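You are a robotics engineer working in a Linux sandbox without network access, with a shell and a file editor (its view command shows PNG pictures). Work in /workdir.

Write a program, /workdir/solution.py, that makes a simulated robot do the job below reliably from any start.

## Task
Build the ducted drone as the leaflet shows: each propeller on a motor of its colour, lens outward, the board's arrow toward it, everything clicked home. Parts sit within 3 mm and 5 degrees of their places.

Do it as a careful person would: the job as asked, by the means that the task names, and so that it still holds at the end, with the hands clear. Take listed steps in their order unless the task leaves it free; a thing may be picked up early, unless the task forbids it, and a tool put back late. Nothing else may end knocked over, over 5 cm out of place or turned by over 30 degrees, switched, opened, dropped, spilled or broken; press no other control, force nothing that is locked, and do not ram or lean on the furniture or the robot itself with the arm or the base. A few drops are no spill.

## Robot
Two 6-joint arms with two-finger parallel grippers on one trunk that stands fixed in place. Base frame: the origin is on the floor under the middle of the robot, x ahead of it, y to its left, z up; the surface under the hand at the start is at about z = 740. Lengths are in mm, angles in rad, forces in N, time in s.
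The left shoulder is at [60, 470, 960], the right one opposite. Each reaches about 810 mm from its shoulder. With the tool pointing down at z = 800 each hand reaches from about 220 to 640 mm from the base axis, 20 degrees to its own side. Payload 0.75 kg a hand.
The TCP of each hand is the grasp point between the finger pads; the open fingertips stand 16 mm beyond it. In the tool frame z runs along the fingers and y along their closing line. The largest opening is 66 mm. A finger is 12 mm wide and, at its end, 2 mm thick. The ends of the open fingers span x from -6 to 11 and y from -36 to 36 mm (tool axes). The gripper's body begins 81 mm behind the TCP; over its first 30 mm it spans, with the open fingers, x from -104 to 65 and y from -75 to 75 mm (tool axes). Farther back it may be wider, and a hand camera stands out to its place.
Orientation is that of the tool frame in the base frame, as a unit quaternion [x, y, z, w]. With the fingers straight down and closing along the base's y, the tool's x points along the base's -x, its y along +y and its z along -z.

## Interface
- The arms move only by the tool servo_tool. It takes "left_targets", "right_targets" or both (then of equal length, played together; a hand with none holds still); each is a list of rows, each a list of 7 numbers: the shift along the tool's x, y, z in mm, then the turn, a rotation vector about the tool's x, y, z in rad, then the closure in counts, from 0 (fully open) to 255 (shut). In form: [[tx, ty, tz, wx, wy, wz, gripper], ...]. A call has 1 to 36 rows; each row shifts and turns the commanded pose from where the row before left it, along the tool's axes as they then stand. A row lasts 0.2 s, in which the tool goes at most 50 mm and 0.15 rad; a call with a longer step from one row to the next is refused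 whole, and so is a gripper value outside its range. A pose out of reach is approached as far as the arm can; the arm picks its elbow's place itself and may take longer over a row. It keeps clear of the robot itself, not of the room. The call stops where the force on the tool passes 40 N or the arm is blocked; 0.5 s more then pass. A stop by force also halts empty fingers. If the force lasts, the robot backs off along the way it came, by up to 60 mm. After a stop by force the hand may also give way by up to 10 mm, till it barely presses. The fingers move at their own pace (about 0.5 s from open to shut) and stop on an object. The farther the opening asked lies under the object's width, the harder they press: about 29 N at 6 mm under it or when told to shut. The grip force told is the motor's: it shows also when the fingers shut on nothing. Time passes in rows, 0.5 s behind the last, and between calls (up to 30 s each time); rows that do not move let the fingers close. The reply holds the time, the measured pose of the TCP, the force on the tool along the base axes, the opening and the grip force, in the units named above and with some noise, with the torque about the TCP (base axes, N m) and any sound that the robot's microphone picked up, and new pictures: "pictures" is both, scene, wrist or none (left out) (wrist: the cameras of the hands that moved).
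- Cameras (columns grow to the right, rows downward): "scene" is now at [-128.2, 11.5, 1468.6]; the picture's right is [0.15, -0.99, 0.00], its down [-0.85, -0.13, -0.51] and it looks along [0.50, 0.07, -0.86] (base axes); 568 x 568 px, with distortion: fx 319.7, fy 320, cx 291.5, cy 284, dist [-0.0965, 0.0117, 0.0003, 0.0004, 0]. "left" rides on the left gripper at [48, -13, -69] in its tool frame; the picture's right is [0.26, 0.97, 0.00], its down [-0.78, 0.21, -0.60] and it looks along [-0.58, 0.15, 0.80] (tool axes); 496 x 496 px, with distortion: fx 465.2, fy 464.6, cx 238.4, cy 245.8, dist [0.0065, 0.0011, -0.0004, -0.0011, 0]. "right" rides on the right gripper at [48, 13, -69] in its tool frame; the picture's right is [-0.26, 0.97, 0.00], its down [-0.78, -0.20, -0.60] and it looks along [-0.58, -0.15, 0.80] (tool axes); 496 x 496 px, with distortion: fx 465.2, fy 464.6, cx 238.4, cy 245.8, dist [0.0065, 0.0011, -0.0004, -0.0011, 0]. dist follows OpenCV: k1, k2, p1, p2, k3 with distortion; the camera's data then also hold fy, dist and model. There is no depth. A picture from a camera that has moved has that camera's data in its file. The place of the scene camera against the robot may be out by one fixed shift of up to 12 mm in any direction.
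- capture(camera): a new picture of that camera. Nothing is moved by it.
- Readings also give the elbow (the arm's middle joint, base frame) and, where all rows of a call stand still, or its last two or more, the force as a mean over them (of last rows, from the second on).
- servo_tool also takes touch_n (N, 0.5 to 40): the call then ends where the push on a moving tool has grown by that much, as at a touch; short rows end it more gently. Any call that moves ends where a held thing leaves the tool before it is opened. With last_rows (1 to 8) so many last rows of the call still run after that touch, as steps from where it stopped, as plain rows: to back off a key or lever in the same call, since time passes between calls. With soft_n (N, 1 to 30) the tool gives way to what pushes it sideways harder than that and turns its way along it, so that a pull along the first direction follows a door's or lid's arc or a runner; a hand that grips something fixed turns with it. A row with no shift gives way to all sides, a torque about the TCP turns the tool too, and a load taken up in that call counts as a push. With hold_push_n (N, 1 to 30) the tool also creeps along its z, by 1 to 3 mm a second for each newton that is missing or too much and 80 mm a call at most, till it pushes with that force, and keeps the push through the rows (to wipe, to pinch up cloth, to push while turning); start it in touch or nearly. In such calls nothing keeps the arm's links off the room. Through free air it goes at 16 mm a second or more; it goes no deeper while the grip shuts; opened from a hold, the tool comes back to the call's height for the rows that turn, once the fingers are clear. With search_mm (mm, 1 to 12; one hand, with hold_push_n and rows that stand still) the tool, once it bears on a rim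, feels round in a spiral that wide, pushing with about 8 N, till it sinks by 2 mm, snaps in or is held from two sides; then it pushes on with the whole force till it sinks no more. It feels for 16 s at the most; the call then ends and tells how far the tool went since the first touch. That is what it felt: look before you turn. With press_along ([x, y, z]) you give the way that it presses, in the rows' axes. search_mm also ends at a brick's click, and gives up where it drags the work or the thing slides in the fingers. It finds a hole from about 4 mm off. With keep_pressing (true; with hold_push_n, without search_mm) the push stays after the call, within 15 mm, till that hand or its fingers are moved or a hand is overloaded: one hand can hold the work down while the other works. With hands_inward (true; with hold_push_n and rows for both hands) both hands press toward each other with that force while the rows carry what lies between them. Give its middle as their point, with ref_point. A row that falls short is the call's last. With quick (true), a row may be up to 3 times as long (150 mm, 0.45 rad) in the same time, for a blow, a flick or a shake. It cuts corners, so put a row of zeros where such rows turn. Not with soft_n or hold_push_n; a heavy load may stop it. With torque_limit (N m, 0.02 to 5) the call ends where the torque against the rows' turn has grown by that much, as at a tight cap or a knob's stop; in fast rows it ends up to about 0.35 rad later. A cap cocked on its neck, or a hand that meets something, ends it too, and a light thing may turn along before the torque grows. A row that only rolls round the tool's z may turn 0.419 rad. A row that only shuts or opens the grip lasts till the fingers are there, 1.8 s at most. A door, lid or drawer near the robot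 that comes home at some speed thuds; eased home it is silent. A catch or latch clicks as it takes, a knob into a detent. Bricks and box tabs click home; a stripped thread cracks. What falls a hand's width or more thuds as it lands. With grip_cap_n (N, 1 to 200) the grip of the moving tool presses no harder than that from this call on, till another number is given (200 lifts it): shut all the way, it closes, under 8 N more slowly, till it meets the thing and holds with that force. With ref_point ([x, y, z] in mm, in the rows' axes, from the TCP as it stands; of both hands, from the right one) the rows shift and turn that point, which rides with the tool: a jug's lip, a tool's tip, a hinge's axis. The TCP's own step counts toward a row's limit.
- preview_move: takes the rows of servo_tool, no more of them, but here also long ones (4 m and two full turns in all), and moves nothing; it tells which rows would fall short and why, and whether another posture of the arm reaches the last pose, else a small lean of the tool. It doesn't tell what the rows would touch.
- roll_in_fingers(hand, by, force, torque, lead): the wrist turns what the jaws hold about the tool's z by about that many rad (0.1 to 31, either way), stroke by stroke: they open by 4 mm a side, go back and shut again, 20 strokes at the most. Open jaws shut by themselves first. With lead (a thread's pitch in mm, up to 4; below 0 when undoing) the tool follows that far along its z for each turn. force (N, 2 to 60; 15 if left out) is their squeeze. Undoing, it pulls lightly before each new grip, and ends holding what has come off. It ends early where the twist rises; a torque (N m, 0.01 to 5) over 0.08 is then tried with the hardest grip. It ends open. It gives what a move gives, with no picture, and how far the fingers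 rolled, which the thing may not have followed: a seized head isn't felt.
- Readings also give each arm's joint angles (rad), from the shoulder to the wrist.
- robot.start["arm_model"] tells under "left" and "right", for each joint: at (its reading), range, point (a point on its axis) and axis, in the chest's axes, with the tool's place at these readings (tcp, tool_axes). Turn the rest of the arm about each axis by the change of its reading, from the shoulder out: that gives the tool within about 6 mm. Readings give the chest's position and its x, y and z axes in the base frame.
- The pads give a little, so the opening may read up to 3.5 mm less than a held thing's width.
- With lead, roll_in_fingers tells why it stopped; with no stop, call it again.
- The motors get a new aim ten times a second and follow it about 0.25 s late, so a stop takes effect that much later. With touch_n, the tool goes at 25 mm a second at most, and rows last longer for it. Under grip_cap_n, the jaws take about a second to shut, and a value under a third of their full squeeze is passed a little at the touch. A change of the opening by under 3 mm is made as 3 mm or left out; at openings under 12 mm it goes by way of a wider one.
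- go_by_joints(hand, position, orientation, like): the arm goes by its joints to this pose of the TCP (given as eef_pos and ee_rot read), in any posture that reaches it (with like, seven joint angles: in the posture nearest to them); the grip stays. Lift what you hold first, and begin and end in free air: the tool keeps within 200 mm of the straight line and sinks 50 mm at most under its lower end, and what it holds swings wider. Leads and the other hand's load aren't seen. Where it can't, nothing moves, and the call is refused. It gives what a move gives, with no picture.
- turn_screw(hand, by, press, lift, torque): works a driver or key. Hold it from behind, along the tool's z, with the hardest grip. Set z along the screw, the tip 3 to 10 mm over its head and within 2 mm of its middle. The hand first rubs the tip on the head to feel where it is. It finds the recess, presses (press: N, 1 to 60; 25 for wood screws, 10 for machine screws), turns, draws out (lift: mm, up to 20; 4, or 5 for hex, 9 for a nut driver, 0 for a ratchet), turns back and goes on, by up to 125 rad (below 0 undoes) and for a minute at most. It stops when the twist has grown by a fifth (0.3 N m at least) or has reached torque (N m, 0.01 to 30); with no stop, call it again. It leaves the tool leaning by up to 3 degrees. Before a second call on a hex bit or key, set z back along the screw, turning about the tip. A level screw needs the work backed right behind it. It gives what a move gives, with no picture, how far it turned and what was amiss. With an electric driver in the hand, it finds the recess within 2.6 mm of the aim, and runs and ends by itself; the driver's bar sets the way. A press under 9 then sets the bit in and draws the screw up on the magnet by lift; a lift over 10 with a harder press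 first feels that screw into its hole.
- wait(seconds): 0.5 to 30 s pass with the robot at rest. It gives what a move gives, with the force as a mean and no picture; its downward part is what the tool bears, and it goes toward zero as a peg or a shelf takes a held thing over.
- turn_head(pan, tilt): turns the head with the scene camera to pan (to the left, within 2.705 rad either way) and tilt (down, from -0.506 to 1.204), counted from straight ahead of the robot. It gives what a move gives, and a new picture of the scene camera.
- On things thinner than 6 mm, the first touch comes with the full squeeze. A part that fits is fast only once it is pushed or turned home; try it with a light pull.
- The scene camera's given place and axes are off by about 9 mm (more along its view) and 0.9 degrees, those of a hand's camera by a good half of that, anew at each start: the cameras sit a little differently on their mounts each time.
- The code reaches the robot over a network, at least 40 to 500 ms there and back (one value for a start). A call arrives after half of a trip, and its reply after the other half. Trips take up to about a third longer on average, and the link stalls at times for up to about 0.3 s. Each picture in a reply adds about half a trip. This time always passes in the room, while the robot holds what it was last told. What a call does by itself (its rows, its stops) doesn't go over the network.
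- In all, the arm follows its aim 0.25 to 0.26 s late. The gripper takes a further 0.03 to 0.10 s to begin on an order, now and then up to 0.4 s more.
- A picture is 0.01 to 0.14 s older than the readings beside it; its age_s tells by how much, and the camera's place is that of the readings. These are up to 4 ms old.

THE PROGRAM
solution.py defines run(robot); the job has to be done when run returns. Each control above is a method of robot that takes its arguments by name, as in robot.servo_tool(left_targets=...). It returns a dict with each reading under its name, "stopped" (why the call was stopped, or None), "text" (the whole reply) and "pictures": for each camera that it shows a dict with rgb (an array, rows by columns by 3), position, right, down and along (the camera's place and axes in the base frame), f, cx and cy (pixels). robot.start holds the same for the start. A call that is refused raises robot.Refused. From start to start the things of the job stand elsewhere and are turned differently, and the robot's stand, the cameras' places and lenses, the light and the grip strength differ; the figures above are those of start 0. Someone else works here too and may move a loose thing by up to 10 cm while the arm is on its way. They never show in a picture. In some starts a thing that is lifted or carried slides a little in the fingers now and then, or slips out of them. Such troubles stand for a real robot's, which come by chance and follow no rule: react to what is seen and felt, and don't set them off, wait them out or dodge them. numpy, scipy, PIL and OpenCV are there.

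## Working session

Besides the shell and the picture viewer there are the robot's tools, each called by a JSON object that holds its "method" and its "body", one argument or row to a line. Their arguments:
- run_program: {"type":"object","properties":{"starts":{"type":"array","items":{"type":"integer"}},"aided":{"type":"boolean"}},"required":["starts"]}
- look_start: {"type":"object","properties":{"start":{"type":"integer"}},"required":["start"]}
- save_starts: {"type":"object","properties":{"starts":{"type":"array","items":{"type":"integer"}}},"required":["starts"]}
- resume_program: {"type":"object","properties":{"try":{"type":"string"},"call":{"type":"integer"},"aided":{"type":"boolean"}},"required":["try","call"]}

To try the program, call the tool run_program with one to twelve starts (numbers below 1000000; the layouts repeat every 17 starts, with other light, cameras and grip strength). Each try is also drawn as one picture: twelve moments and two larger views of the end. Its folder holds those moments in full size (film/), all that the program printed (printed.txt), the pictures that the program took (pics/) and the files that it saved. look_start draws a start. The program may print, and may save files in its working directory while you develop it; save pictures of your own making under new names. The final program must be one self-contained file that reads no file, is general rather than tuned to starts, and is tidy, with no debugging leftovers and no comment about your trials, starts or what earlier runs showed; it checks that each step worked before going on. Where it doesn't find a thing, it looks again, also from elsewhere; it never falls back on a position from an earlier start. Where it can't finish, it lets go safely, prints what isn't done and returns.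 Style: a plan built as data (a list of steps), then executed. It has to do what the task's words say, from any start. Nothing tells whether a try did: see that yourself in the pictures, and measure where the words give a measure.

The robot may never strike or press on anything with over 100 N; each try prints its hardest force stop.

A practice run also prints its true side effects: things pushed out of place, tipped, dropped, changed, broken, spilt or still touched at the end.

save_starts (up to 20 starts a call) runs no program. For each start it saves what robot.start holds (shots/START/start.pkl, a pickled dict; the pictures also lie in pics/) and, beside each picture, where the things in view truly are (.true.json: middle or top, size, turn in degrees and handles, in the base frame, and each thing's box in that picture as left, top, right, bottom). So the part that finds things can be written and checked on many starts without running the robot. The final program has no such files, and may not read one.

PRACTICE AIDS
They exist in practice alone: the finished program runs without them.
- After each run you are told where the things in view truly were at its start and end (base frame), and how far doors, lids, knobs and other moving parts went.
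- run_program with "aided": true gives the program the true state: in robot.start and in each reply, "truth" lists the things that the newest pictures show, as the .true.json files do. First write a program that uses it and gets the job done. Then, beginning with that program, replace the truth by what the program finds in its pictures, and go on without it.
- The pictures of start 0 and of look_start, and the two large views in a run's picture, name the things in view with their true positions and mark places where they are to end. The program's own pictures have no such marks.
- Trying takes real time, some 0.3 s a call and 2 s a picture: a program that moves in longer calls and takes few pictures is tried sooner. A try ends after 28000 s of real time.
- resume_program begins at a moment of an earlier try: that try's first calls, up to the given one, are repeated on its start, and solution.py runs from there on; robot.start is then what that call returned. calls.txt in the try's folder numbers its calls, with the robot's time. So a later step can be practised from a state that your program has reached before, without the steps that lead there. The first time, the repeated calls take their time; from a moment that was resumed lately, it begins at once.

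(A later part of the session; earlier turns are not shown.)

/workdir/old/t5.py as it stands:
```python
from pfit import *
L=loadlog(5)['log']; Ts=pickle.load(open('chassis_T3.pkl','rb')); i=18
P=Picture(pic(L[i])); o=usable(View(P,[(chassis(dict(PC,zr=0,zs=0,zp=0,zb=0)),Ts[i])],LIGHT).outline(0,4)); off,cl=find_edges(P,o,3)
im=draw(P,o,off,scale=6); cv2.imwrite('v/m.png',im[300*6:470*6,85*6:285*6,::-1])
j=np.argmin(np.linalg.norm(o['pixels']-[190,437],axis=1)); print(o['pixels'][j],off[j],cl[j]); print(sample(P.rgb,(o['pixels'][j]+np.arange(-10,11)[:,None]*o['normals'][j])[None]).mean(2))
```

```bash
cd /workdir && cat src/e_world.py src/c_s_kinds.py
```

```text
# ====================================================================== seeing
CELL, GOOD_SHARE, TUMBLED = 2.5, 0.72, spread((9, 9, 7), (6, 6, 7))
GRID = np.stack(np.meshgrid(np.arange(150, 800, CELL), np.arange(-620, 620, CELL), indexing='ij'), -1)


def plan_view(eye, image, height):
    """A picture's map as seen from straight above at a height; NaN outside the picture."""
    points = apply(inv(eye.camera), np.dstack([GRID, np.full(GRID.shape[:2], height)]))
    pixels = np.where(points[..., 2:] > 50, eye.picture.project(points), -9).astype(np.float32)
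    return cv2.remap(image.astype(np.float32), pixels[..., 0], pixels[..., 1], cv2.INTER_LINEAR, borderValue=np.nan)


def blurred(image, mm):
    return ndimage.gaussian_filter(np.nan_to_num(image), mm / CELL, truncate=2.5)


def on_level(eye, pixel, height):
    """Where the line of sight through a pixel meets a height."""
    camera = eye.camera
    ray = camera[:3, :3] @ eye.picture.rays(pixel)
    return camera[:3, 3] + ray * (height - camera[2, 3]) / ray[2]


class World:
    """All that is known of the things and of where the hands and cameras truly are."""

    def __init__(self, robot):
        self.beliefs = beliefs = Filter()
        self.head, self.left, self.right = Head(robot, beliefs), Arm(robot, 'left', beliefs), Arm(robot, 'right', beliefs)
        self.arms, self.edge = (self.right, self.left), None
        kinds = {'parts tray': PARTS_TRAY, 'duct tray': DUCT_TRAY, 'chassis': CHASSIS, 'battery': BATTERY,
                 'flight board': BOARD, 'nose camera': CAMERA, 'canopy': CANOPY, 'antenna': ANTENNA,
                 **{f'pink propeller {n}': PROPELLERS[PINK] for n in (1, 2)},
                 **{f'green propeller {n}': PROPELLERS[GREEN] for n in (1, 2)},
                 **{f'duct {n}': DUCT for n in (1, 2, 3, 4)}}
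        self.things = {name: Thing(name, kind, beliefs, 0 if kind is CHASSIS else 1 if 'duct' in name else -1) for name, kind in kinds.items()}
        self.chassis, self.trays = self.things['chassis'], (self.things['parts tray'], self.things['duct tray'])

    def known(self, *but):
        """The things whose places are known; what is mounted counts as a part of the chassis."""
        return [thing for thing in self.things.values() if thing.guess is not None and thing.seat is None and thing not in but]

    @property
    def clicks(self):
        return self.left.clicks + self.right.clicks

    def held(self, arm):
        return next((thing for thing in self.known() if thing.holder is arm), None)

    def empty_arms(self):
        return [arm for arm in self.arms if self.held(arm) is None]

    def mount(self, thing, seat):
        thing.seat = seat
        self.chassis.mesh = join([self.chassis.mesh, thing.mesh.moved(seat)])
        self.chassis.cloud = np.vstack([self.chassis.cloud, apply(seat, thing.cloud)])

    def orient_tray(self):
        """The parts tray's rim looks the same from both ends; the parts on its stands tell which end is which."""
        tray = self.trays[0]
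        served = np.array([thing.middle for thing in self.known() if thing.kind.stand])
        if tray.guess is not None and len(served) and apply(inv(tray.pose), served)[:, 0].mean() > 0:
            tray.guess = tray.guess @ flat(degrees=180)

    def floor(self, point):
        """The height of the table or tray under a point."""
        for tray in self.trays:
            if tray.guess is not None and (np.abs(apply(inv(tray.pose), point)) < tray.mesh.points.max(0))[:2].all():
                return TABLE + 5
        return TABLE

    def scenery(self, eye, but):
        view = inv(eye.camera)
        things = [thing for thing in self.known() + [self.left.fingers, self.right.fingers] if thing is not but]
        return Layer(eye.picture, [thing.mesh.moved(view @ thing.pose) for thing in things
                                   if in_view(apply(view, thing.middle), 1.3 * thing.kind.radius, eye.picture)])

    def compare(self, eye, thing, scenery, tries=1):
        """Fit a thing to a picture near its expected pose: the fit, how odd it is, and a function to accept it."""
        view, middle, picture = inv(eye.camera), thing.middle, eye.picture
        about, expected = apply(view, middle), view @ thing.pose
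        H = self.beliefs.rows(thing.slopes(middle)) - self.beliefs.rows(eye.camera_slopes(middle))
        H = np.kron(np.eye(2), view[:3, :3]) @ H
        grain = 0.07 + 0.4 * length(about) / picture.focal[0]
        slant = 1.5 * grain / min(thing.kind.radius, 60)
        noise = spread(np.degrees(slant), (grain, grain, 0.4 * slant * length(about)))
        doubt = H @ self.beliefs.P @ H.T + noise
        fits = []
        for start in first_guesses(thing.mesh, scenery, expected, doubt, about)[:tries]:
            fits.append(fit(thing.mesh, scenery, expected, doubt, about, start))
            if fits[-1].share > GOOD_SHARE:
                break
        result = max(fits, key=lambda one: one.merit)

        def residual():
            return twist(result.pose @ inv(thing.pose) @ eye.camera, about)

        oddness = residual() @ np.linalg.solve(doubt, residual())
        DEBUG.update(thing=thing, result=result, odd=oddness, res=residual())  # dev
        return result, oddness, lambda: self.beliefs.update(H, noise, result.info, residual)

    def track(self, eye, thing, leeways=((3, 3), (9, 12))):
        """Refine a thing's pose from the newest picture, allowing for more and more of a move.

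        True if it is seen, False if it is missing, None if too little of it would show.
        """
        beliefs, scenery = self.beliefs, self.scenery(eye, thing)
        showing = np.count_nonzero(Outline(thing.mesh.moved(inv(eye.camera) @ thing.pose), scenery, 3.5).sign)
        if showing < 10:
            return None
        before, options = beliefs.P.copy(), []
        for i, leeway in enumerate(((0, 0),) + tuple(leeways)):
            self.allow_move(thing, *leeway)
            if i and eye is not self.head and thing.holder is not eye:
                eye.allow_flex()
            result, oddness, accept = self.compare(eye, thing, scenery, tries=4)
            report(eye, 'track')  # dev
            if result.share > (0.5 + 0.05 * i if i or thing.holder is None else 0.4) and result.hits >= 10 and oddness < 30:
                options.append((result.share - 0.07 * i * i, beliefs.P.copy(), accept))
                if result.share > GOOD_SHARE:
                    break
        beliefs.P = before
        if options:
            _, beliefs.P, accept = max(options, key=lambda option: option[0])
            accept()
        return bool(options) or (None if showing < 25 else False)

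    def allow_move(self, thing, degrees, mm):
        """Allow for a thing having slid on its support, or between the fingers that hold it."""
        tilt = thing.kind.tilt * min(mm / 3, 1)
        self.beliefs.loosen(thing.name, spread(degrees * np.array([0.4, 1, 0.4]), mm * np.array([0.5, 0.1, 0.5])) if thing.holder
                            else spread((tilt, tilt, degrees), (mm, mm, tilt)))

    def spots(self, eye, thing, near):
        """Places where a thing's colour shows and nothing known explains it, the likeliest first."""
        kind, picture, height, scenery = thing.kind, eye.picture, TABLE + 15, self.scenery(eye, thing)

        def covered(materials, margin):
            return ndimage.binary_dilation(plan_view(eye, scenery.mask(materials), height) > 0, iterations=margin)

        if kind.colour in HUES:
            alike = [c for c in HUES if abs((HUES[c][0] - HUES[kind.colour][0] + 180) % 360 - 180) < 30]
            image = plan_view(eye, picture.likeness(kind.colour), height) * ~covered(alike, 3)
        else:
            shade = plan_view(eye, picture.likeness(PLAIN), height)
            light = shade > np.nanpercentile(np.r_[shade[40:200].ravel(), 0], 75) - 0.3
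            shade -= blurred(shade * light, 90) / (blurred(1.0 * light, 90) + 1e-3)
            if kind.colour == WHITE:
                on_dark = ndimage.binary_erosion(covered([SLATE], 1), iterations=3) * (shade + 0.35) / 0.2
                on_table = ~covered([SLATE, BLACK], 5) * (shade > -0.45) * (np.abs(shade) - 0.03) / 0.1
                image = np.clip(on_dark + on_table, 0, 1) * (plan_view(eye, picture.vivid, height) < 0.25)
            else:
                image = np.clip((-shade - 0.25) / 0.3, 0, 1)
        response = blurred(image, 0.6 * kind.blob) - blurred(image, 1.3 * kind.blob)
        peaks = (response == ndimage.maximum_filter(response, int(1.5 * kind.blob / CELL) | 1)) & (response > 0.012)
        promise = np.sqrt(response[peaks]) / (1 + (np.linalg.norm(GRID[peaks] - near[:2], axis=1) / 260) ** 4)
        return [np.r_[GRID[peaks][i], height] for i in np.argsort(-promise)[:6] if promise[i] > 0.1 * promise.max()]

    def guesses(self, eye, thing, scenery, spot, rests, lift):
        """The likeliest poses of a thing at a spot of the picture, out of all turns and the given ways of lying."""
        kind, picture, view = thing.kind, eye.picture, inv(eye.camera)
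        pixel, scale = picture.project(apply(view, spot)), picture.focal[0] / length(apply(view, spot))
        floor = TABLE if thing in self.trays else self.floor(spot)
        floor += max(lift, 0.7 * kind.stand * (floor > TABLE))
        step, trials = np.clip(np.degrees(10 / (scale * kind.radius)), 6, 15), []
        for rest in rests:
            period = kind.period if rest[2, 2] > 0.99 else 360
            for yaw in np.linspace(0, period, max(round(period / step), 1), endpoint=False):
                T = pose(rz(np.radians(yaw)) @ rest)
                anchor = apply(T, kind.anchor)
                height = floor + anchor[2] - apply(T, kind.mesh.points)[:, 2].min()
                T[:3, 3] = on_level(eye, pixel, height) - anchor
                shift, score = Outline(thing.mesh.moved(view @ T), scenery, 3).best_shift(scale * (0.7 * kind.blob + 4))
                T[:3, 3] = on_level(eye, pixel + shift, height) - anchor
                trials.append((score, T))
        twins = [other.middle for other in self.known(thing) if other.kind.colour == kind.colour]
        return [T for score, T in sorted(trials, key=lambda trial: -trial[0])[:5]
                if score > 0.15 and all(length(apply(T, kind.middle) - twin) > 12 for twin in twins)]

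    def choose(self, eye, thing, scenery, guesses, doubt):
        """Of several poses, the one that fits best after a little shifting and turning: its fit and the pose."""
        kind, options = thing.kind, []
        for T in guesses:
            thing.put(T, doubt)
            result = self.compare(eye, thing, scenery)[0]
            found = eye.camera @ result.pose
            pixel = eye.picture.project(apply(result.pose, kind.middle))
            T = flat(degrees=np.degrees(rotvec(found[:3, :3] @ T[:3, :3].T)[2])) @ T
            T[:3, 3] += on_level(eye, pixel, thing.middle[2]) - apply(T, kind.middle)
            options.append((result, found if doubt is TUMBLED else T))
            report(eye, '  option')  # dev
        return max(options, key=lambda option: option[0].merit)

    def search(self, eye, thing, spots):
        """Look for a thing at these spots of the newest picture. True if it is found.

        A part that has been handled may have fallen, and then lie tipped on top of something.
        """
        thing.guess = thing.holder = None
        kind, scenery, options = thing.kind, self.scenery(eye, thing), []
        ways, doubt = [(kind.rests[:1], 0), (kind.rests[1:], 0)], kind.doubt
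        if thing.tried and thing is not self.chassis and eye is not self.head:
            ways, doubt = ways + [(kind.rests, 20), ([tip @ rest for rest in kind.rests for tip in TIPPED], 6)], TUMBLED
        for (rests, lift), spot in itertools.product(ways, spots):
            guesses = self.guesses(eye, thing, scenery, spot, rests, lift)
            if guesses:
                result, T = self.choose(eye, thing, scenery, guesses, doubt)
                middle, (weak, strong) = apply(result.pose, kind.middle), np.linalg.eigvalsh(result.info[3:5, 3:5])
                if (result.share > 0.65 and result.hits > 0.5 * kind.radius * eye.picture.focal[0] / length(middle)
                        and eye.picture.shows(middle, 15) and weak > 0.05 * strong):
                    options.append((result.merit, T))
                    if result.share > 0.85:
                        break
        if options:
            thing.put(max(options, key=lambda option: option[0])[1], doubt)
            self.tell_turn(eye, thing)
            result, _, accept = self.compare(eye, thing, scenery)
            report(eye, 'found')  # dev
            if result.share > 0.6:
                self.beliefs.loosen(thing.name, spread((0, 0, 20), (50, 50, 0)))
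                accept()
                return True
        thing.guess = None
        return False

    def tell_turn(self, eye, thing):
        """Turn a thing that looks much the same from several sides if it fits the picture better so. True if it does."""
        if not thing.kind.mistaken:
            return False
        scenery, merits, guess = self.scenery(eye, thing), [], thing.guess
        turned = [guess @ flat(degrees=degrees) for degrees in (0,) + thing.kind.mistaken]
        before = self.beliefs.P.copy()
        self.allow_move(thing, 1, 0.5)
        for thing.guess in turned:
            result = self.compare(eye, thing, scenery)[0]
            painted = Layer(eye.picture, [thing.mesh.moved(result.pose)]).mask([thing.kind.colour]) > 0
            merits.append(result.merit + 40 * eye.picture.likeness(thing.kind.colour)[painted].sum() / max(painted.sum(), 20))
        best = np.argmax(merits - 2 * np.sign(np.arange(len(merits))))
        thing.guess = turned[best]
        if not best:
            self.beliefs.P = before
        note('   turn', thing.name, np.round(merits))  # dev
        return best > 0

    def measure_edge(self):
        """Find the table's near edge in the scene picture, as x = edge[0] * y + edge[1]."""
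        shade = plan_view(self.head, self.head.picture.likeness(PLAIN), TABLE)
        light = ndimage.binary_opening(shade > np.nanpercentile(shade[40:200, 100:-100], 75) - 0.45, np.ones((3, 9)))
        y, x = GRID[0, 120:-120:8, 1], GRID[light.argmax(0), 0, 0][120:-120:8] - CELL / 2
        slope = np.median((x[12:] - x[:-12]) / (y[12:] - y[:-12]))
        self.edge = slope, np.median(x - slope * y)


def in_view(point, radius, picture):
    """Whether a ball, given in the camera's frame, reaches into the picture."""
    return bool((np.abs(point[:2]) - 1.4 * radius < point[2] * picture.size / picture.focal * 0.55).all())


# ====================================================================== kinds of things
class Grasp:
    """A way to hold a part: the fingers' pose in its frame, the width they shut on, the opening to come with, how poor a
    choice it is, and by how many degrees the pads are askew to its sides."""

    def __init__(self, tip, width, gap, cost, skew=0):
        self.tip, self.width, self.gap, self.cost, self.skew = tip, width, gap, cost, skew
        self.aside = inv(tip)[1, 3]

    def moved(self, T):
        return Grasp(T @ self.tip, self.width, self.gap, self.cost, self.skew)

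    def fits(self, gap):
        """Whether the opening read is that of fingers shut on the part."""
        return max(self.width - 4, 0.4) < gap < self.width + 2.5 + 0.35 * self.skew


def pinches(point, width, yaws, leans, gap=None, cost=0.0, skew=0):
    """Ways to pinch a part from above at a point of it."""
    return [Grasp(pointing_down(np.add(point, (0, 0, 3 * abs(np.sin(np.radians(lean))))), yaw + turn, lean), width,
                  gap or min(width + 20 + skew / 2, 66), cost + 0.3 * abs(lean) - 0.1 * lean + skew, skew)
            for yaw in yaws for turn in {-skew, skew} for lean in leans]


def along(reach, height, width):
    """Ways to lift an oblong part that are off its middle or askew."""
    return [grasp for x, skew in itertools.product((-reach, 0, reach), (0, 20)) if x or skew
            for grasp in pinches((x, 0, height), width, ENDS, LEANS, None, 10 * bool(x), skew)]


def all_round(size, middle, rests):
    """Ways to lift a box-like part that lies on another face than its underside."""
    holds = []
    for rest in rests:
        long, wide, high = np.abs(rest @ size)
        for yaws, width in (ENDS, wide), (FLANKS, long):
            point = (0, 0, max(high / 2 - 12, 1 - high / 2))
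            holds += [grasp.moved(pose(rest.T, middle)) for grasp in pinches(point, width, yaws, LEANS) if width < 50]
    return holds


class Kind:
    """What is known of a kind of thing.

    It is spotted by a blob of its colour that lies at anchor and is about blob mm in radius. It looks the same after
    a turn of period degrees (0: any turn). rests are the ways it may lie, the usual one first; stand is how far above
    the parts tray's floor it is served.
    """

    def __init__(self, mesh, colour=None, blob=0.0, period=360, anchor=None, rests=(np.eye(3),), tilt=1.0, stand=0.0,
                 mistaken=(), grasps=(), holds=(), pushes=()):
        self.mesh, self.colour, self.blob, self.period = mesh, colour, blob, period
        self.rests, self.tilt, self.stand, self.mistaken = rests, tilt, stand, mistaken
        self.grasps, self.holds, self.pushes = list(grasps), list(grasps) + list(holds), list(pushes)
        self.doubt = spread((tilt, tilt, 6), (6, 6, 0.3 + tilt / 2 + stand / 2))
        self.middle = np.array([0, 0, mesh.points[:, 2].max() / 2])
        self.radius = np.linalg.norm(mesh.points - self.middle, axis=1).max()
        self.anchor = self.middle if anchor is None else np.array(anchor, float)


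LEANS = (0, 8, 16, 24, 32, 40, -8, -16, -24)
ROUND, SQUARE, ENDS, FLANKS = range(0, 360, 15), (0, 90, 180, 270), (0, 180), (90, 270)
UPRIGHT, OVER, SIDES, BACK = [np.eye(3)], [rx(np.pi)], [rx(np.pi / 2), rx(-np.pi / 2)], [ry(-np.pi / 2)]
TIPPED = [rz(np.radians(yaw)) @ rx(0.5) @ rz(-np.radians(yaw)) for yaw in range(0, 360, 60)]

FINGERS = Kind(fingers_shape(66))
FINGERS.middle, FINGERS.radius = np.array([0, 0, -10.0]), 30.0
STANDS = [(4, 62, 5, 15), (4, -62, 7, 18)] + [(x, y, 4, 13) for x in (-112, -64) for y in (-52, 52)]
PARTS_TRAY = Kind(tray_shape(145, 110, STANDS), SLATE, 110, 180, tilt=0.1)
DUCT_TRAY = Kind(tray_shape(125, 125), SLATE, 110, 90, tilt=0.1)
CHASSIS = Kind(chassis_shape(), YELLOW, 13, anchor=(NOSE, 0, 12), tilt=0.1, mistaken=(180,),
               grasps=[g for x, y in MOTORS for g in pinches((x, y, 10), 18.4, ROUND, LEANS[:5], 34)])
BOARD = Kind(board_shape(), RED, 15, rests=UPRIGHT + OVER, stand=8, mistaken=(90, 180, 270),
             holds=all_round((29, 29, 7), (0, 0, 3.5), OVER),
             grasps=pinches((0, 0, 1.0), 29, SQUARE, LEANS), pushes=pinches((0, 0, 5.7), 0, ROUND, LEANS, 1))
CAMERA = Kind(camera_shape(), YELLOW, 14, anchor=(0, 0, 15), rests=UPRIGHT + OVER + SIDES + BACK,
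              mistaken=(90, 180, 270), grasps=pinches((0, 0, 14), 22, ENDS, LEANS),
              holds=pinches((4, 0, 13), 28, FLANKS, LEANS, cost=15) + all_round((28, 22, 26), (4, 0, 13), OVER + SIDES + BACK),
              pushes=pinches((0, 0, 26), 0, ROUND, LEANS, 1))
CANOPY = Kind(canopy_shape(), WHITE, 26, 180, anchor=(0, 0, 20), rests=UPRIGHT + OVER + SIDES[:1],
              grasps=pinches((0, 0, 11), 38, ENDS, LEANS), pushes=pinches((0, 0, 19), 0, ROUND, LEANS, 1),
              holds=along(24, 11, 38) + all_round((76, 38, 26), (0, 0, 13), OVER + SIDES)
              + [g for x in (-30.8, 30.8) for g in pinches((x, 0, 20.5), 2.5, FLANKS, LEANS, 16, 25)])
ANTENNA = Kind(antenna_shape(), PURPLE, 10, anchor=(0, 0, 45), rests=[ry(np.radians(87)), np.eye(3)], tilt=8.0,
               grasps=pinches((0, 0, 41), 15.6, ROUND, LEANS), pushes=pinches((0, 0, 55), 0, ROUND, LEANS, 1),
               holds=[g.moved(flat(degrees=roll) @ pose(ry(np.pi / 2))) for roll in ROUND
                      for x, width, cost in ((-22, 4.4, 0), (-6, 7.6, 20), (-45, 15.6, 20))
                      for g in pinches((x, 0, -3), width, ENDS, LEANS[:3] + (-8, -16), width + 13, cost)])
PROPELLERS = {colour: Kind(propeller_shape(colour, hand), colour, 22, 180, tilt=2.0, stand=8,
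                           holds=[g for x in (-19, 19) for g in pinches((x, 0, 1), 12.6, ENDS, LEANS, 26, 20)]
                           + pinches((0, 0, 2), 10.7, ENDS, LEANS, 22, skew=20),
                           grasps=pinches((0, 0, 2), 10.7, ENDS, LEANS, 30), pushes=pinches((0, 0, 9), 0, ROUND, LEANS, 1))
              for colour, hand in ((PINK, -1), (GREEN, 1))}
DUCT = Kind(duct_shape(), BLUE, 43, 0, pushes=pinches((0, 0, 12), 20, ROUND, LEANS[:3], 66),
            grasps=[g for yaw in ROUND for g in pinches(rz(np.radians(yaw)) @ (41.5, 0, 14), 3, (yaw - 90, yaw + 90), LEANS, 18)])
BATTERY = Kind(battery_shape(), RED, 22, 180, anchor=(0, 0, 16), rests=UPRIGHT + SIDES[:1],
               grasps=pinches((0, 0, 12), 30, ENDS, LEANS) + pinches((0, 0, 12), 58, FLANKS, LEANS, cost=15),
               holds=along(17, 12, 30) + all_round((58, 30, 24), (0, 0, 12), OVER + SIDES),
               pushes=pinches((0, 0, 24), 0, ROUND, LEANS, 1))
```

```bash
cd /workdir && cat src/f_choosing.py; cat nv.sh; cat rp.py; cat t5.py; cat pv.py
```

```text
# ====================================================================== choosing grasps and places
Transfer = namedtuple('Transfer', 'cost arm grasp target')
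NO_TRANSFER = Transfer(np.inf, None, None, None)


def room(tip, grasp, gap, points):
    """Roughly how far the nearest of these points is from the hand, leaving out what lies between the pads."""
    x, y, z = apply(inv(tip), points).T
    y, back = np.abs(y), -z
    finger = np.max([x - 5 - 0.2 * back, 0.94 * (-x - 5 - 0.36 * back), 0.91 * (y - gap / 2 - 1.7 - 0.45 * back), 2 * z + 2], axis=0)
    finger = np.where(y < grasp.width / 2 + 2, np.maximum(finger, 58 - back), finger)
    camera = np.max([x - 64, -x - 34, y - 75, 66 - back], axis=0)
    body = np.max([x - 64, -x - 107, y - 75, 97 - back], axis=0)
    return min(finger.min(initial=99), min(camera.min(initial=99), body.min(initial=99)) / 2.5)


@functools.lru_cache
def hand_cloud(gap):
    """Points all over a hand, in its own frame."""
    return join([fingers_shape(gap), box(20, 22, -100, -68, PLAIN).at(44), box(85, 75, -160, -97, PLAIN).at(-22)]).cloud()


def leaves_room(hold, grasps):
    """Whether the other hand could take a part by one of these grasps while it is held so."""
    hand = apply(hold.tip, hand_cloud(hold.width))
    return any(room(grasp.tip, grasp, grasp.gap, hand) > 2.5 for grasp in grasps)


def crowding(tip, grasp, gap, points):
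    """The cost of a hand being close to the table or to these points."""
    table = apply(tip, [(64, 0, -66), (64, 75, -97), (64, -75, -97), (-107, 75, -97), (-107, -75, -97)])[:, 2].min() - TABLE
    free = min(room(tip, grasp, gap, points[np.abs(points - tip[:3, 3]).max(1) < 170]), table / 3)
    return np.inf if free < -4 else 3 * max(4 - free, 0) ** 2 + 300 * (free < -0.5)


def tips_of(grasps):
    return np.array([grasp.tip for grasp in grasps])


def effort(arm, poses, grasps):
    """The cost of each grasp of a part at each of these poses, for the arm alone. A thin wall that curves toward the
    hand's camera is seen edge on, which tells little of where the part is."""
    tips = np.array(poses)[:, None] @ tips_of(grasps)
    edge_on = [grasp.width < 5 and grasp.aside * arm.mount[1, 3] > 200 for grasp in grasps]
    costs = arm.strain(tips) + 0.3 * arm.strain(raised(tips, 60)) + 30 * np.array(edge_on)
    return np.where(tips[..., 2, 2] > -0.7, np.inf, costs)


def grasp_costs(grasps):
    return np.array([grasp.cost for grasp in grasps])


def release_gap(grasp):
    return min(grasp.width + 11, 66)


class Chooser:
    """Chooses grasps, hands and places from what the world knows."""

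    def __init__(self, world):
        self.world = world

    def obstacles(self, *but):
        return np.vstack([apply(thing.pose, thing.cloud) for thing in self.world.known(*but) if thing.holder is None])

    def transfer(self, thing, grasps, targets, extra=0.0, without=None):
        """The best empty hand, grasp and target for taking a thing from where it is to one of these poses."""
        points, best, arms = self.obstacles(thing, without), NO_TRANSFER, self.world.empty_arms()
        if not (len(arms) and len(grasps) and len(targets)):
            return best
        here = np.vstack([points, apply(thing.pose, thing.cloud)]) if thing.kind is CHASSIS else points
        costs = np.array([effort(arm, [thing.pose], grasps) + effort(arm, targets, grasps) for arm in arms])
        costs += grasp_costs(grasps) + np.reshape(extra, (-1, 1)) + [8 * thing.tried.count(grasp) for grasp in grasps]
        at_pick = {}
        for a, t, g in np.transpose(np.unravel_index(np.argsort(costs, axis=None)[:3000], costs.shape)):
            cost, grasp = costs[a, t, g], grasps[g]
            if cost >= best.cost:
                break
            if g not in at_pick:
                at_pick[g] = crowding(thing.pose @ grasp.tip, grasp, grasp.gap, here)
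            if cost + at_pick[g] < best.cost:
                cost += at_pick[g] + crowding(targets[t] @ grasp.tip, grasp, release_gap(grasp), points)
                if cost < best.cost:
                    best = Transfer(cost, arms[a], grasp, targets[t])
        return best

    def placing(self, thing, targets, extra=0.0):
        """The best of these poses for the hand that holds a thing to take it to."""
        arm, points = thing.holder, self.obstacles(thing)
        grasp = Grasp(inv(thing.local), arm.grasp.width, release_gap(arm.grasp), 0)
        costs, best = effort(arm, targets, [grasp])[:, 0] + extra, NO_TRANSFER
        for i in np.argsort(costs)[:60]:
            if costs[i] < best.cost:
                cost = costs[i] + crowding(targets[i] @ grasp.tip, grasp, grasp.gap, points)
                best = min(best, Transfer(cost, arm, grasp, targets[i]), key=lambda transfer: transfer.cost)
        return best

    def meeting(self, thing, giver, taker, seats):
        """Where in the air one hand should hold out a part, and by which grasp the other takes it on to a seat."""
        held, grasps = inv(thing.local), thing.kind.grasps
        hand = apply(held, hand_cloud(giver.gap))
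        clash = np.array([room(grasp.tip, grasp, grasp.gap, hand) for grasp in grasps])
        clash = np.where(clash < 1.5, np.inf, np.clip(12 - clash, 0, None) * 2) + grasp_costs(grasps)
        clash += effort(taker, seats, grasps).min(0)
        grasps, clash = [grasps[i] for i in np.argsort(clash)[:60]], np.sort(clash)[:60]
        poses = np.array([pose(rz(np.radians(toward)) @ ry(np.radians(tilt)) @ rz(np.radians(roll)), (x, y, TABLE + 130))
                          for x, y in itertools.product((260, 330), (-70, 0, 70)) for toward in range(0, 360, 20)
                          for tilt in (30, 45, 60, 75, 90) for roll in ROUND])
        giving = giver.strain(poses @ held) + giver.strain(poses @ held @ flat(z=-50)) + 100 * np.clip((poses @ held)[:, 2, 2], 0, None)
        poses, giving = poses[np.argsort(giving)[:3000]], np.sort(giving)[:3000]
        tips = poses[:, None] @ tips_of(grasps)
        costs = giving[:, None] + taker.strain(tips) + taker.strain(tips @ flat(z=-65)) + clash
        costs += 8 * (np.abs(tips[..., 2, 2] + 0.75) + np.abs((poses @ held)[:, 2, 2:3] + 0.75))
        p, g = np.unravel_index(np.argmin(costs), costs.shape)
        return Transfer(costs[p, g], taker, grasps[g], poses[p]) if np.isfinite(costs[p, g]) else NO_TRANSFER

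    def clear_height(self, load, start, goal):
        """How high the fingertips must be for a load to pass over everything between two poses."""
        points, a, b = self.obstacles(load), start[:2, 3], goal[:2, 3]
        along = np.clip((points[:, :2] - a) @ (b - a) / (length(b - a) ** 2 + 1e-6), 0, 1)
        near = np.linalg.norm(points[:, :2] - a - along[:, None] * (b - a), axis=1) < 2 * load.kind.radius + 30
        hang = max(tip[2, 3] - apply(tip @ load.local, load.cloud)[:, 2].min() for tip in (start, goal))
        return points[near, 2].max(initial=TABLE + 33) + 22 + max(hang, 0)

    def free_map(self, things):
        """For each cell of the plan view, the distance to the nearest of these things or to the table's edge."""
        taken = GRID[..., 0] < self.world.edge[0] * GRID[..., 1] + self.world.edge[1] - 12
        for thing in things:
            points = thing.cloud[thing.cloud[:, 2] > 6] if thing in self.world.trays else thing.cloud
            taken[cells(apply(thing.pose, points))] = True
        return ndimage.distance_transform_edt(~taken) * CELL

    def rest_places(self, thing, avoid=()):
        """Poses in which a thing could be put down clear of everything, and the cost of each."""
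        world, kind = self.world, thing.kind
        free = self.free_map(world.known(thing))
        for point in avoid:
            free = np.minimum(free, np.linalg.norm(GRID - point[:2], axis=2) - 45)
        far = max(apply(tray.pose, tray.cloud)[:, 0].max() for tray in world.trays)
        spots, free = GRID[::8, ::8].reshape(-1, 2), free[::8, ::8].ravel() - kind.radius
        costs = np.linalg.norm(spots - thing.middle[:2], axis=1) / 30 + np.clip(30 - free, 0, None)
        costs += np.min([np.abs(np.linalg.norm(spots - arm.shoulder[:2], axis=1) - 440) for arm in world.arms], axis=0) / 10
        costs[(free < 6) | (spots[:, 0] > far) | (spots[:, 0] < world.edge[1] + kind.radius + 25)] = np.inf
        up = -thing.local[2, :3] if thing.holder else thing.pose[2, :3]
        rolls = kind is ANTENNA and abs(up[2]) < 0.7
        level = pose(righting(up * (1, 1, 0) if rolls else max(kind.rests, key=lambda rest: rest[2] @ up)[2]))
        level[:3, 3] = -apply(level, kind.middle) * (1, 1, 0) - apply(level, kind.mesh.points)[:, 2].min() * UP
        chosen = [i for i in np.argsort(costs)[:60] if costs[i] < np.inf]
        poses = [flat(*spots[i], world.floor(np.r_[spots[i], TABLE]), yaw) @ level for i in chosen for yaw in range(0, 360, 30)]
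        return poses, np.repeat(costs[chosen], 12)

    def taking(self, thing, seats, without=None):
        """The best way to take a part: toward its seats if it stands upright, else just up into the air."""
        kind = thing.kind
        if thing.pose[2, 2] > 0.7:
            return self.transfer(thing, kind.grasps, seats, without=without)
        holds = [hold for hold in kind.holds if (thing.pose @ hold.tip)[2, 2] < -0.7 and leaves_room(hold, kind.grasps)]
        return self.transfer(thing, holds, [raised(thing.pose, 60)], without=without)

    def clearing(self, thing, avoid):
        """The best way to put a thing down away from these points."""
        return self.transfer(thing, thing.kind.holds, *self.rest_places(thing, avoid))

    def detour(self, thing, seats):
        """The best way to put a thing down where a hand can take it on to one of its seats."""
        poses, costs = self.rest_places(thing)
        grasps = thing.kind.grasps
        if not poses or thing.pose[2, 2] < 0.7:
            return self.transfer(thing, thing.kind.holds, poses, costs + 40)
        onward = [(effort(arm, poses, grasps) + effort(arm, seats, grasps).min(0) + grasp_costs(grasps)).min(1)
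                  for arm in self.world.arms]
        return self.transfer(thing, thing.kind.holds, poses, costs + np.min(onward, axis=0))

    def preparation(self, thing, seats):
        """What to move first, and how, so that a part is easier to take: the part itself or a neighbour."""
        options = [(thing, self.detour(thing, seats))]
        for other in self.world.known(thing, self.world.chassis, *self.world.trays):
            if length(other.middle - thing.middle) < other.kind.radius + thing.kind.radius + 70:
                cost = self.taking(thing, seats, without=other).cost
                if cost < 60:
                    away = self.clearing(other, [thing.middle])
                    options.append((other, away._replace(cost=away.cost + cost)))
        return min(options, key=lambda option: option[1].cost)

    def awkwardness(self, poses):
        """How hard the drone would be to build with the chassis at each of these poses."""
        right, left = self.world.arms

        def stretch(arm, point):
            out = np.linalg.norm((poses @ np.r_[point, 0, 1])[:, :2] - arm.shoulder[:2], axis=1)
            return np.clip(out - 560, 0, None) / 20 + np.clip(out - 640, 0, None) ** 2 / 100

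        cost = stretch(left, (TAIL, 0)) * 2 + sum(stretch(right, motor) + 0.7 * stretch(left, motor) for motor in MOTORS)
        for kind, seat in (BOARD, flat(z=DECK)), (CAMERA, flat(NOSE, z=DECK)), (CANOPY, flat(z=DECK)), (BATTERY, flat(z=POCKET)):
            cost += np.minimum((effort(right, poses @ seat, kind.grasps) + grasp_costs(kind.grasps)).min(1), 80)
        return cost

    def workplace(self):
        """Where to slide the chassis: the transfer, how much easier it makes the work, and what lies in the way."""
        world, chassis = self.world, self.world.chassis
        (x, y), yaw = chassis.middle[:2], heading(chassis.pose[:3, 0])
        goals = np.array(list(itertools.product(np.arange(280, 480, 10), np.arange(-150, 150, 10), yaw + np.arange(-45, 46, 15))))
        loose = world.known(chassis, *world.trays)
        steps = np.linspace(0, 1, 15)[:, None, None] * (goals - (x, y, yaw)) + (x, y, yaw)
        turned = np.exp(1j * np.radians(steps[..., 2:])) * np.array([a + 1j * b for a, b in [*MOTORS, (35, 0), (-35, 0)]])
        discs = np.stack([steps[..., :1] + turned.real, steps[..., 1:2] + turned.imag], -1)

        def clearance(things):
            free = self.free_map(things)[cells(discs)].min(2) - 43
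            return np.minimum(free[-1], (free + np.maximum(8 - free[0], 0) * np.linspace(1, 0, 15)[:, None]).min(0))

        free, blocked = clearance(world.trays), [(thing, clearance([thing]) < 5) for thing in loose if length(thing.middle - chassis.middle) < 400]
        usable = np.nonzero(free > 5)[0]
        poses = np.array([flat(a, b, TABLE, turn) for a, b, turn in goals[usable]] + [chassis.pose])
        costs = self.awkwardness(poses)
        extra = (np.clip(18 - free, 0, None) * 0.6 + np.abs(goals[:, 2] - yaw) / 15 + sum(15 * hit for _, hit in blocked))[usable]
        best = np.argsort(costs[:-1] + extra)[:40]
        if not len(best):
            return NO_TRANSFER, 0.0, [], []
        transfer = self.transfer(chassis, CHASSIS.grasps, poses[best], 2 * (costs[best] + extra[best]))
        if transfer.arm is None:
            return transfer, 0.0, [], []
        i = best[np.argmin(np.abs(poses[best] - transfer.target).sum((1, 2)))]
        swept = discs[:, usable[i]].reshape(-1, 2)
        note('workplace', describe(transfer.target), transfer.arm.side, 'cost %.0f from %.0f free %.0f' % (costs[i], costs[-1], free[usable[i]]))  # dev
        return transfer, costs[-1] - costs[i], [thing for thing, hit in blocked if hit[usable[i]]], swept

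    def viewpoint(self, arm, point, distance):
        """A pose in which the hand's camera has a point in the middle of its picture, or None."""
        offset = arm.mount[:3, 3] + distance * arm.mount[:3, 2]
        leans, tips = [], []
        for yaw, lean in itertools.product(range(0, 360, 15), (-12, 0, 12, 24)):
            tip = pointing_down(point, yaw, lean) @ flat(*-offset)
            leans.append(abs(lean + 6) / 3)
            tips.append(raised(tip, max(TABLE + 85 - tip[2, 3], 0)))
        costs = arm.strain(np.array(tips)) + leans + 3 * np.abs(arm.solve(np.array(tips))[:, 5])
        return tips[np.nanargmin(costs)] if np.isfinite(costs).any() else None


def cells(points):
    """The indices in the plan view of these points."""
    index = np.clip(np.round((points[..., :2] - GRID[0, 0]) / CELL).astype(int), 0, np.array(GRID.shape[:2]) - 1)
    return index[..., 0], index[..., 1]


#!/bin/bash
# nv.sh run from to: short notes
grep -v "option\|turn \|trim\| align \|found" runs/$1/notes.txt | awk -v a=${2:-0} -v b=${3:-9999} '$1>=a && $1<=b' | grep -v "track.*share \(0.[56789]\|1.0\)" | sed 's/\[ */[/g; s/  */ /g' | cut -c1-${4:-150}
"""Replays a run with the code that it ran (or the current one) and keeps the beliefs at chosen calls."""
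import replay,sys,types,numpy as np,cv2
def load(name,own=True):
    if not own: return replay.module('/tmp/main_dev.py')
    f=replay.folder(name)+'/solution.py'; m=types.ModuleType('sol'); sys.modules['sol']=m; exec(compile(open(f).read(),f,'exec'),m.__dict__); return m
def upto(name,call,own=True,draw=False,hook=None):
    S=load(name,own); S.OPT['draw']=draw; R=replay.Replay(name,call)
    if hook:
        reply=R.reply
        def wrapped(i): hook(S,i); return reply(i)
        R.reply=wrapped
    try: S.run(R)
    except replay.Done: pass
    return S,S.OPT['b']
def overlay(S,eye,meshes,centre=None,half=80,size=600,marks=(),cam=None,pic=None):
    p=pic or eye.picture; view=S.inv(eye.camera if cam is None else cam)
    c=p.size/2 if centre is None else p.project(S.apply(view,centre)); half=int(half); x0,y0=np.clip((c-half).astype(int),0,p.size-2*half); k=size/(2*half)
    img=cv2.resize(np.clip(255*(p.rgb[y0:y0+2*half,x0:x0+2*half]/255)**0.65,0,255).astype(np.uint8),(size,size),interpolation=cv2.INTER_CUBIC)
    P=lambda q: tuple(np.round(((q-(x0,y0)+0.5)*k-0.5)*16).astype(int))
    for m in meshes:
        m=m.moved(view); front=(m.heights<0)[m.sides]
        sharp=(m.normals[m.sides[:,0]]*m.normals[m.sides[:,1]]).sum(1)<0.6
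        for a,b in m.points[m.edges[(front[:,0]!=front[:,1])|(front.all(1)&sharp)]]:
            if min(a[2],b[2])>10: cv2.line(img,P(p.project(a)),P(p.project(b)),(0,255,255),1,cv2.LINE_AA,4)
    for q in marks: cv2.circle(img,P(p.project(S.apply(view,q))),32,(255,0,0),-1,cv2.LINE_AA,4)
    return img
import rp,replay,sys
name,key=sys.argv[1],sys.argv[2]; calls=list(map(int,sys.argv[3].split(',')))
S,b=rp.upto(name,max(calls),draw=True,own=len(sys.argv)<5)
seen={}
for e in S.DRAW:
    if key in e[1] and e[0] in calls and e[2]!='  option': seen.setdefault(e[0],e)
replay.sheet(replay.drawn(list(seen.values())),3,420)
"""pv.py run call[,call..] [cols size]: sheet of the pictures that these calls returned."""
import sys,replay,numpy as np
R=replay.Replay(sys.argv[1]); ims=[];lab=[]
for c in sys.argv[2].split(','):
    i=int(c)-1
    for k,p in R.reply(i)['pictures'].items():
        ims.append((255*(p['rgb']/255)**0.7).astype(np.uint8)); lab.append('%s %s'%(c,k))
replay.sheet(ims,int(sys.argv[3]) if len(sys.argv)>3 else 3,int(sys.argv[4]) if len(sys.argv)>4 else 420,lab)
```

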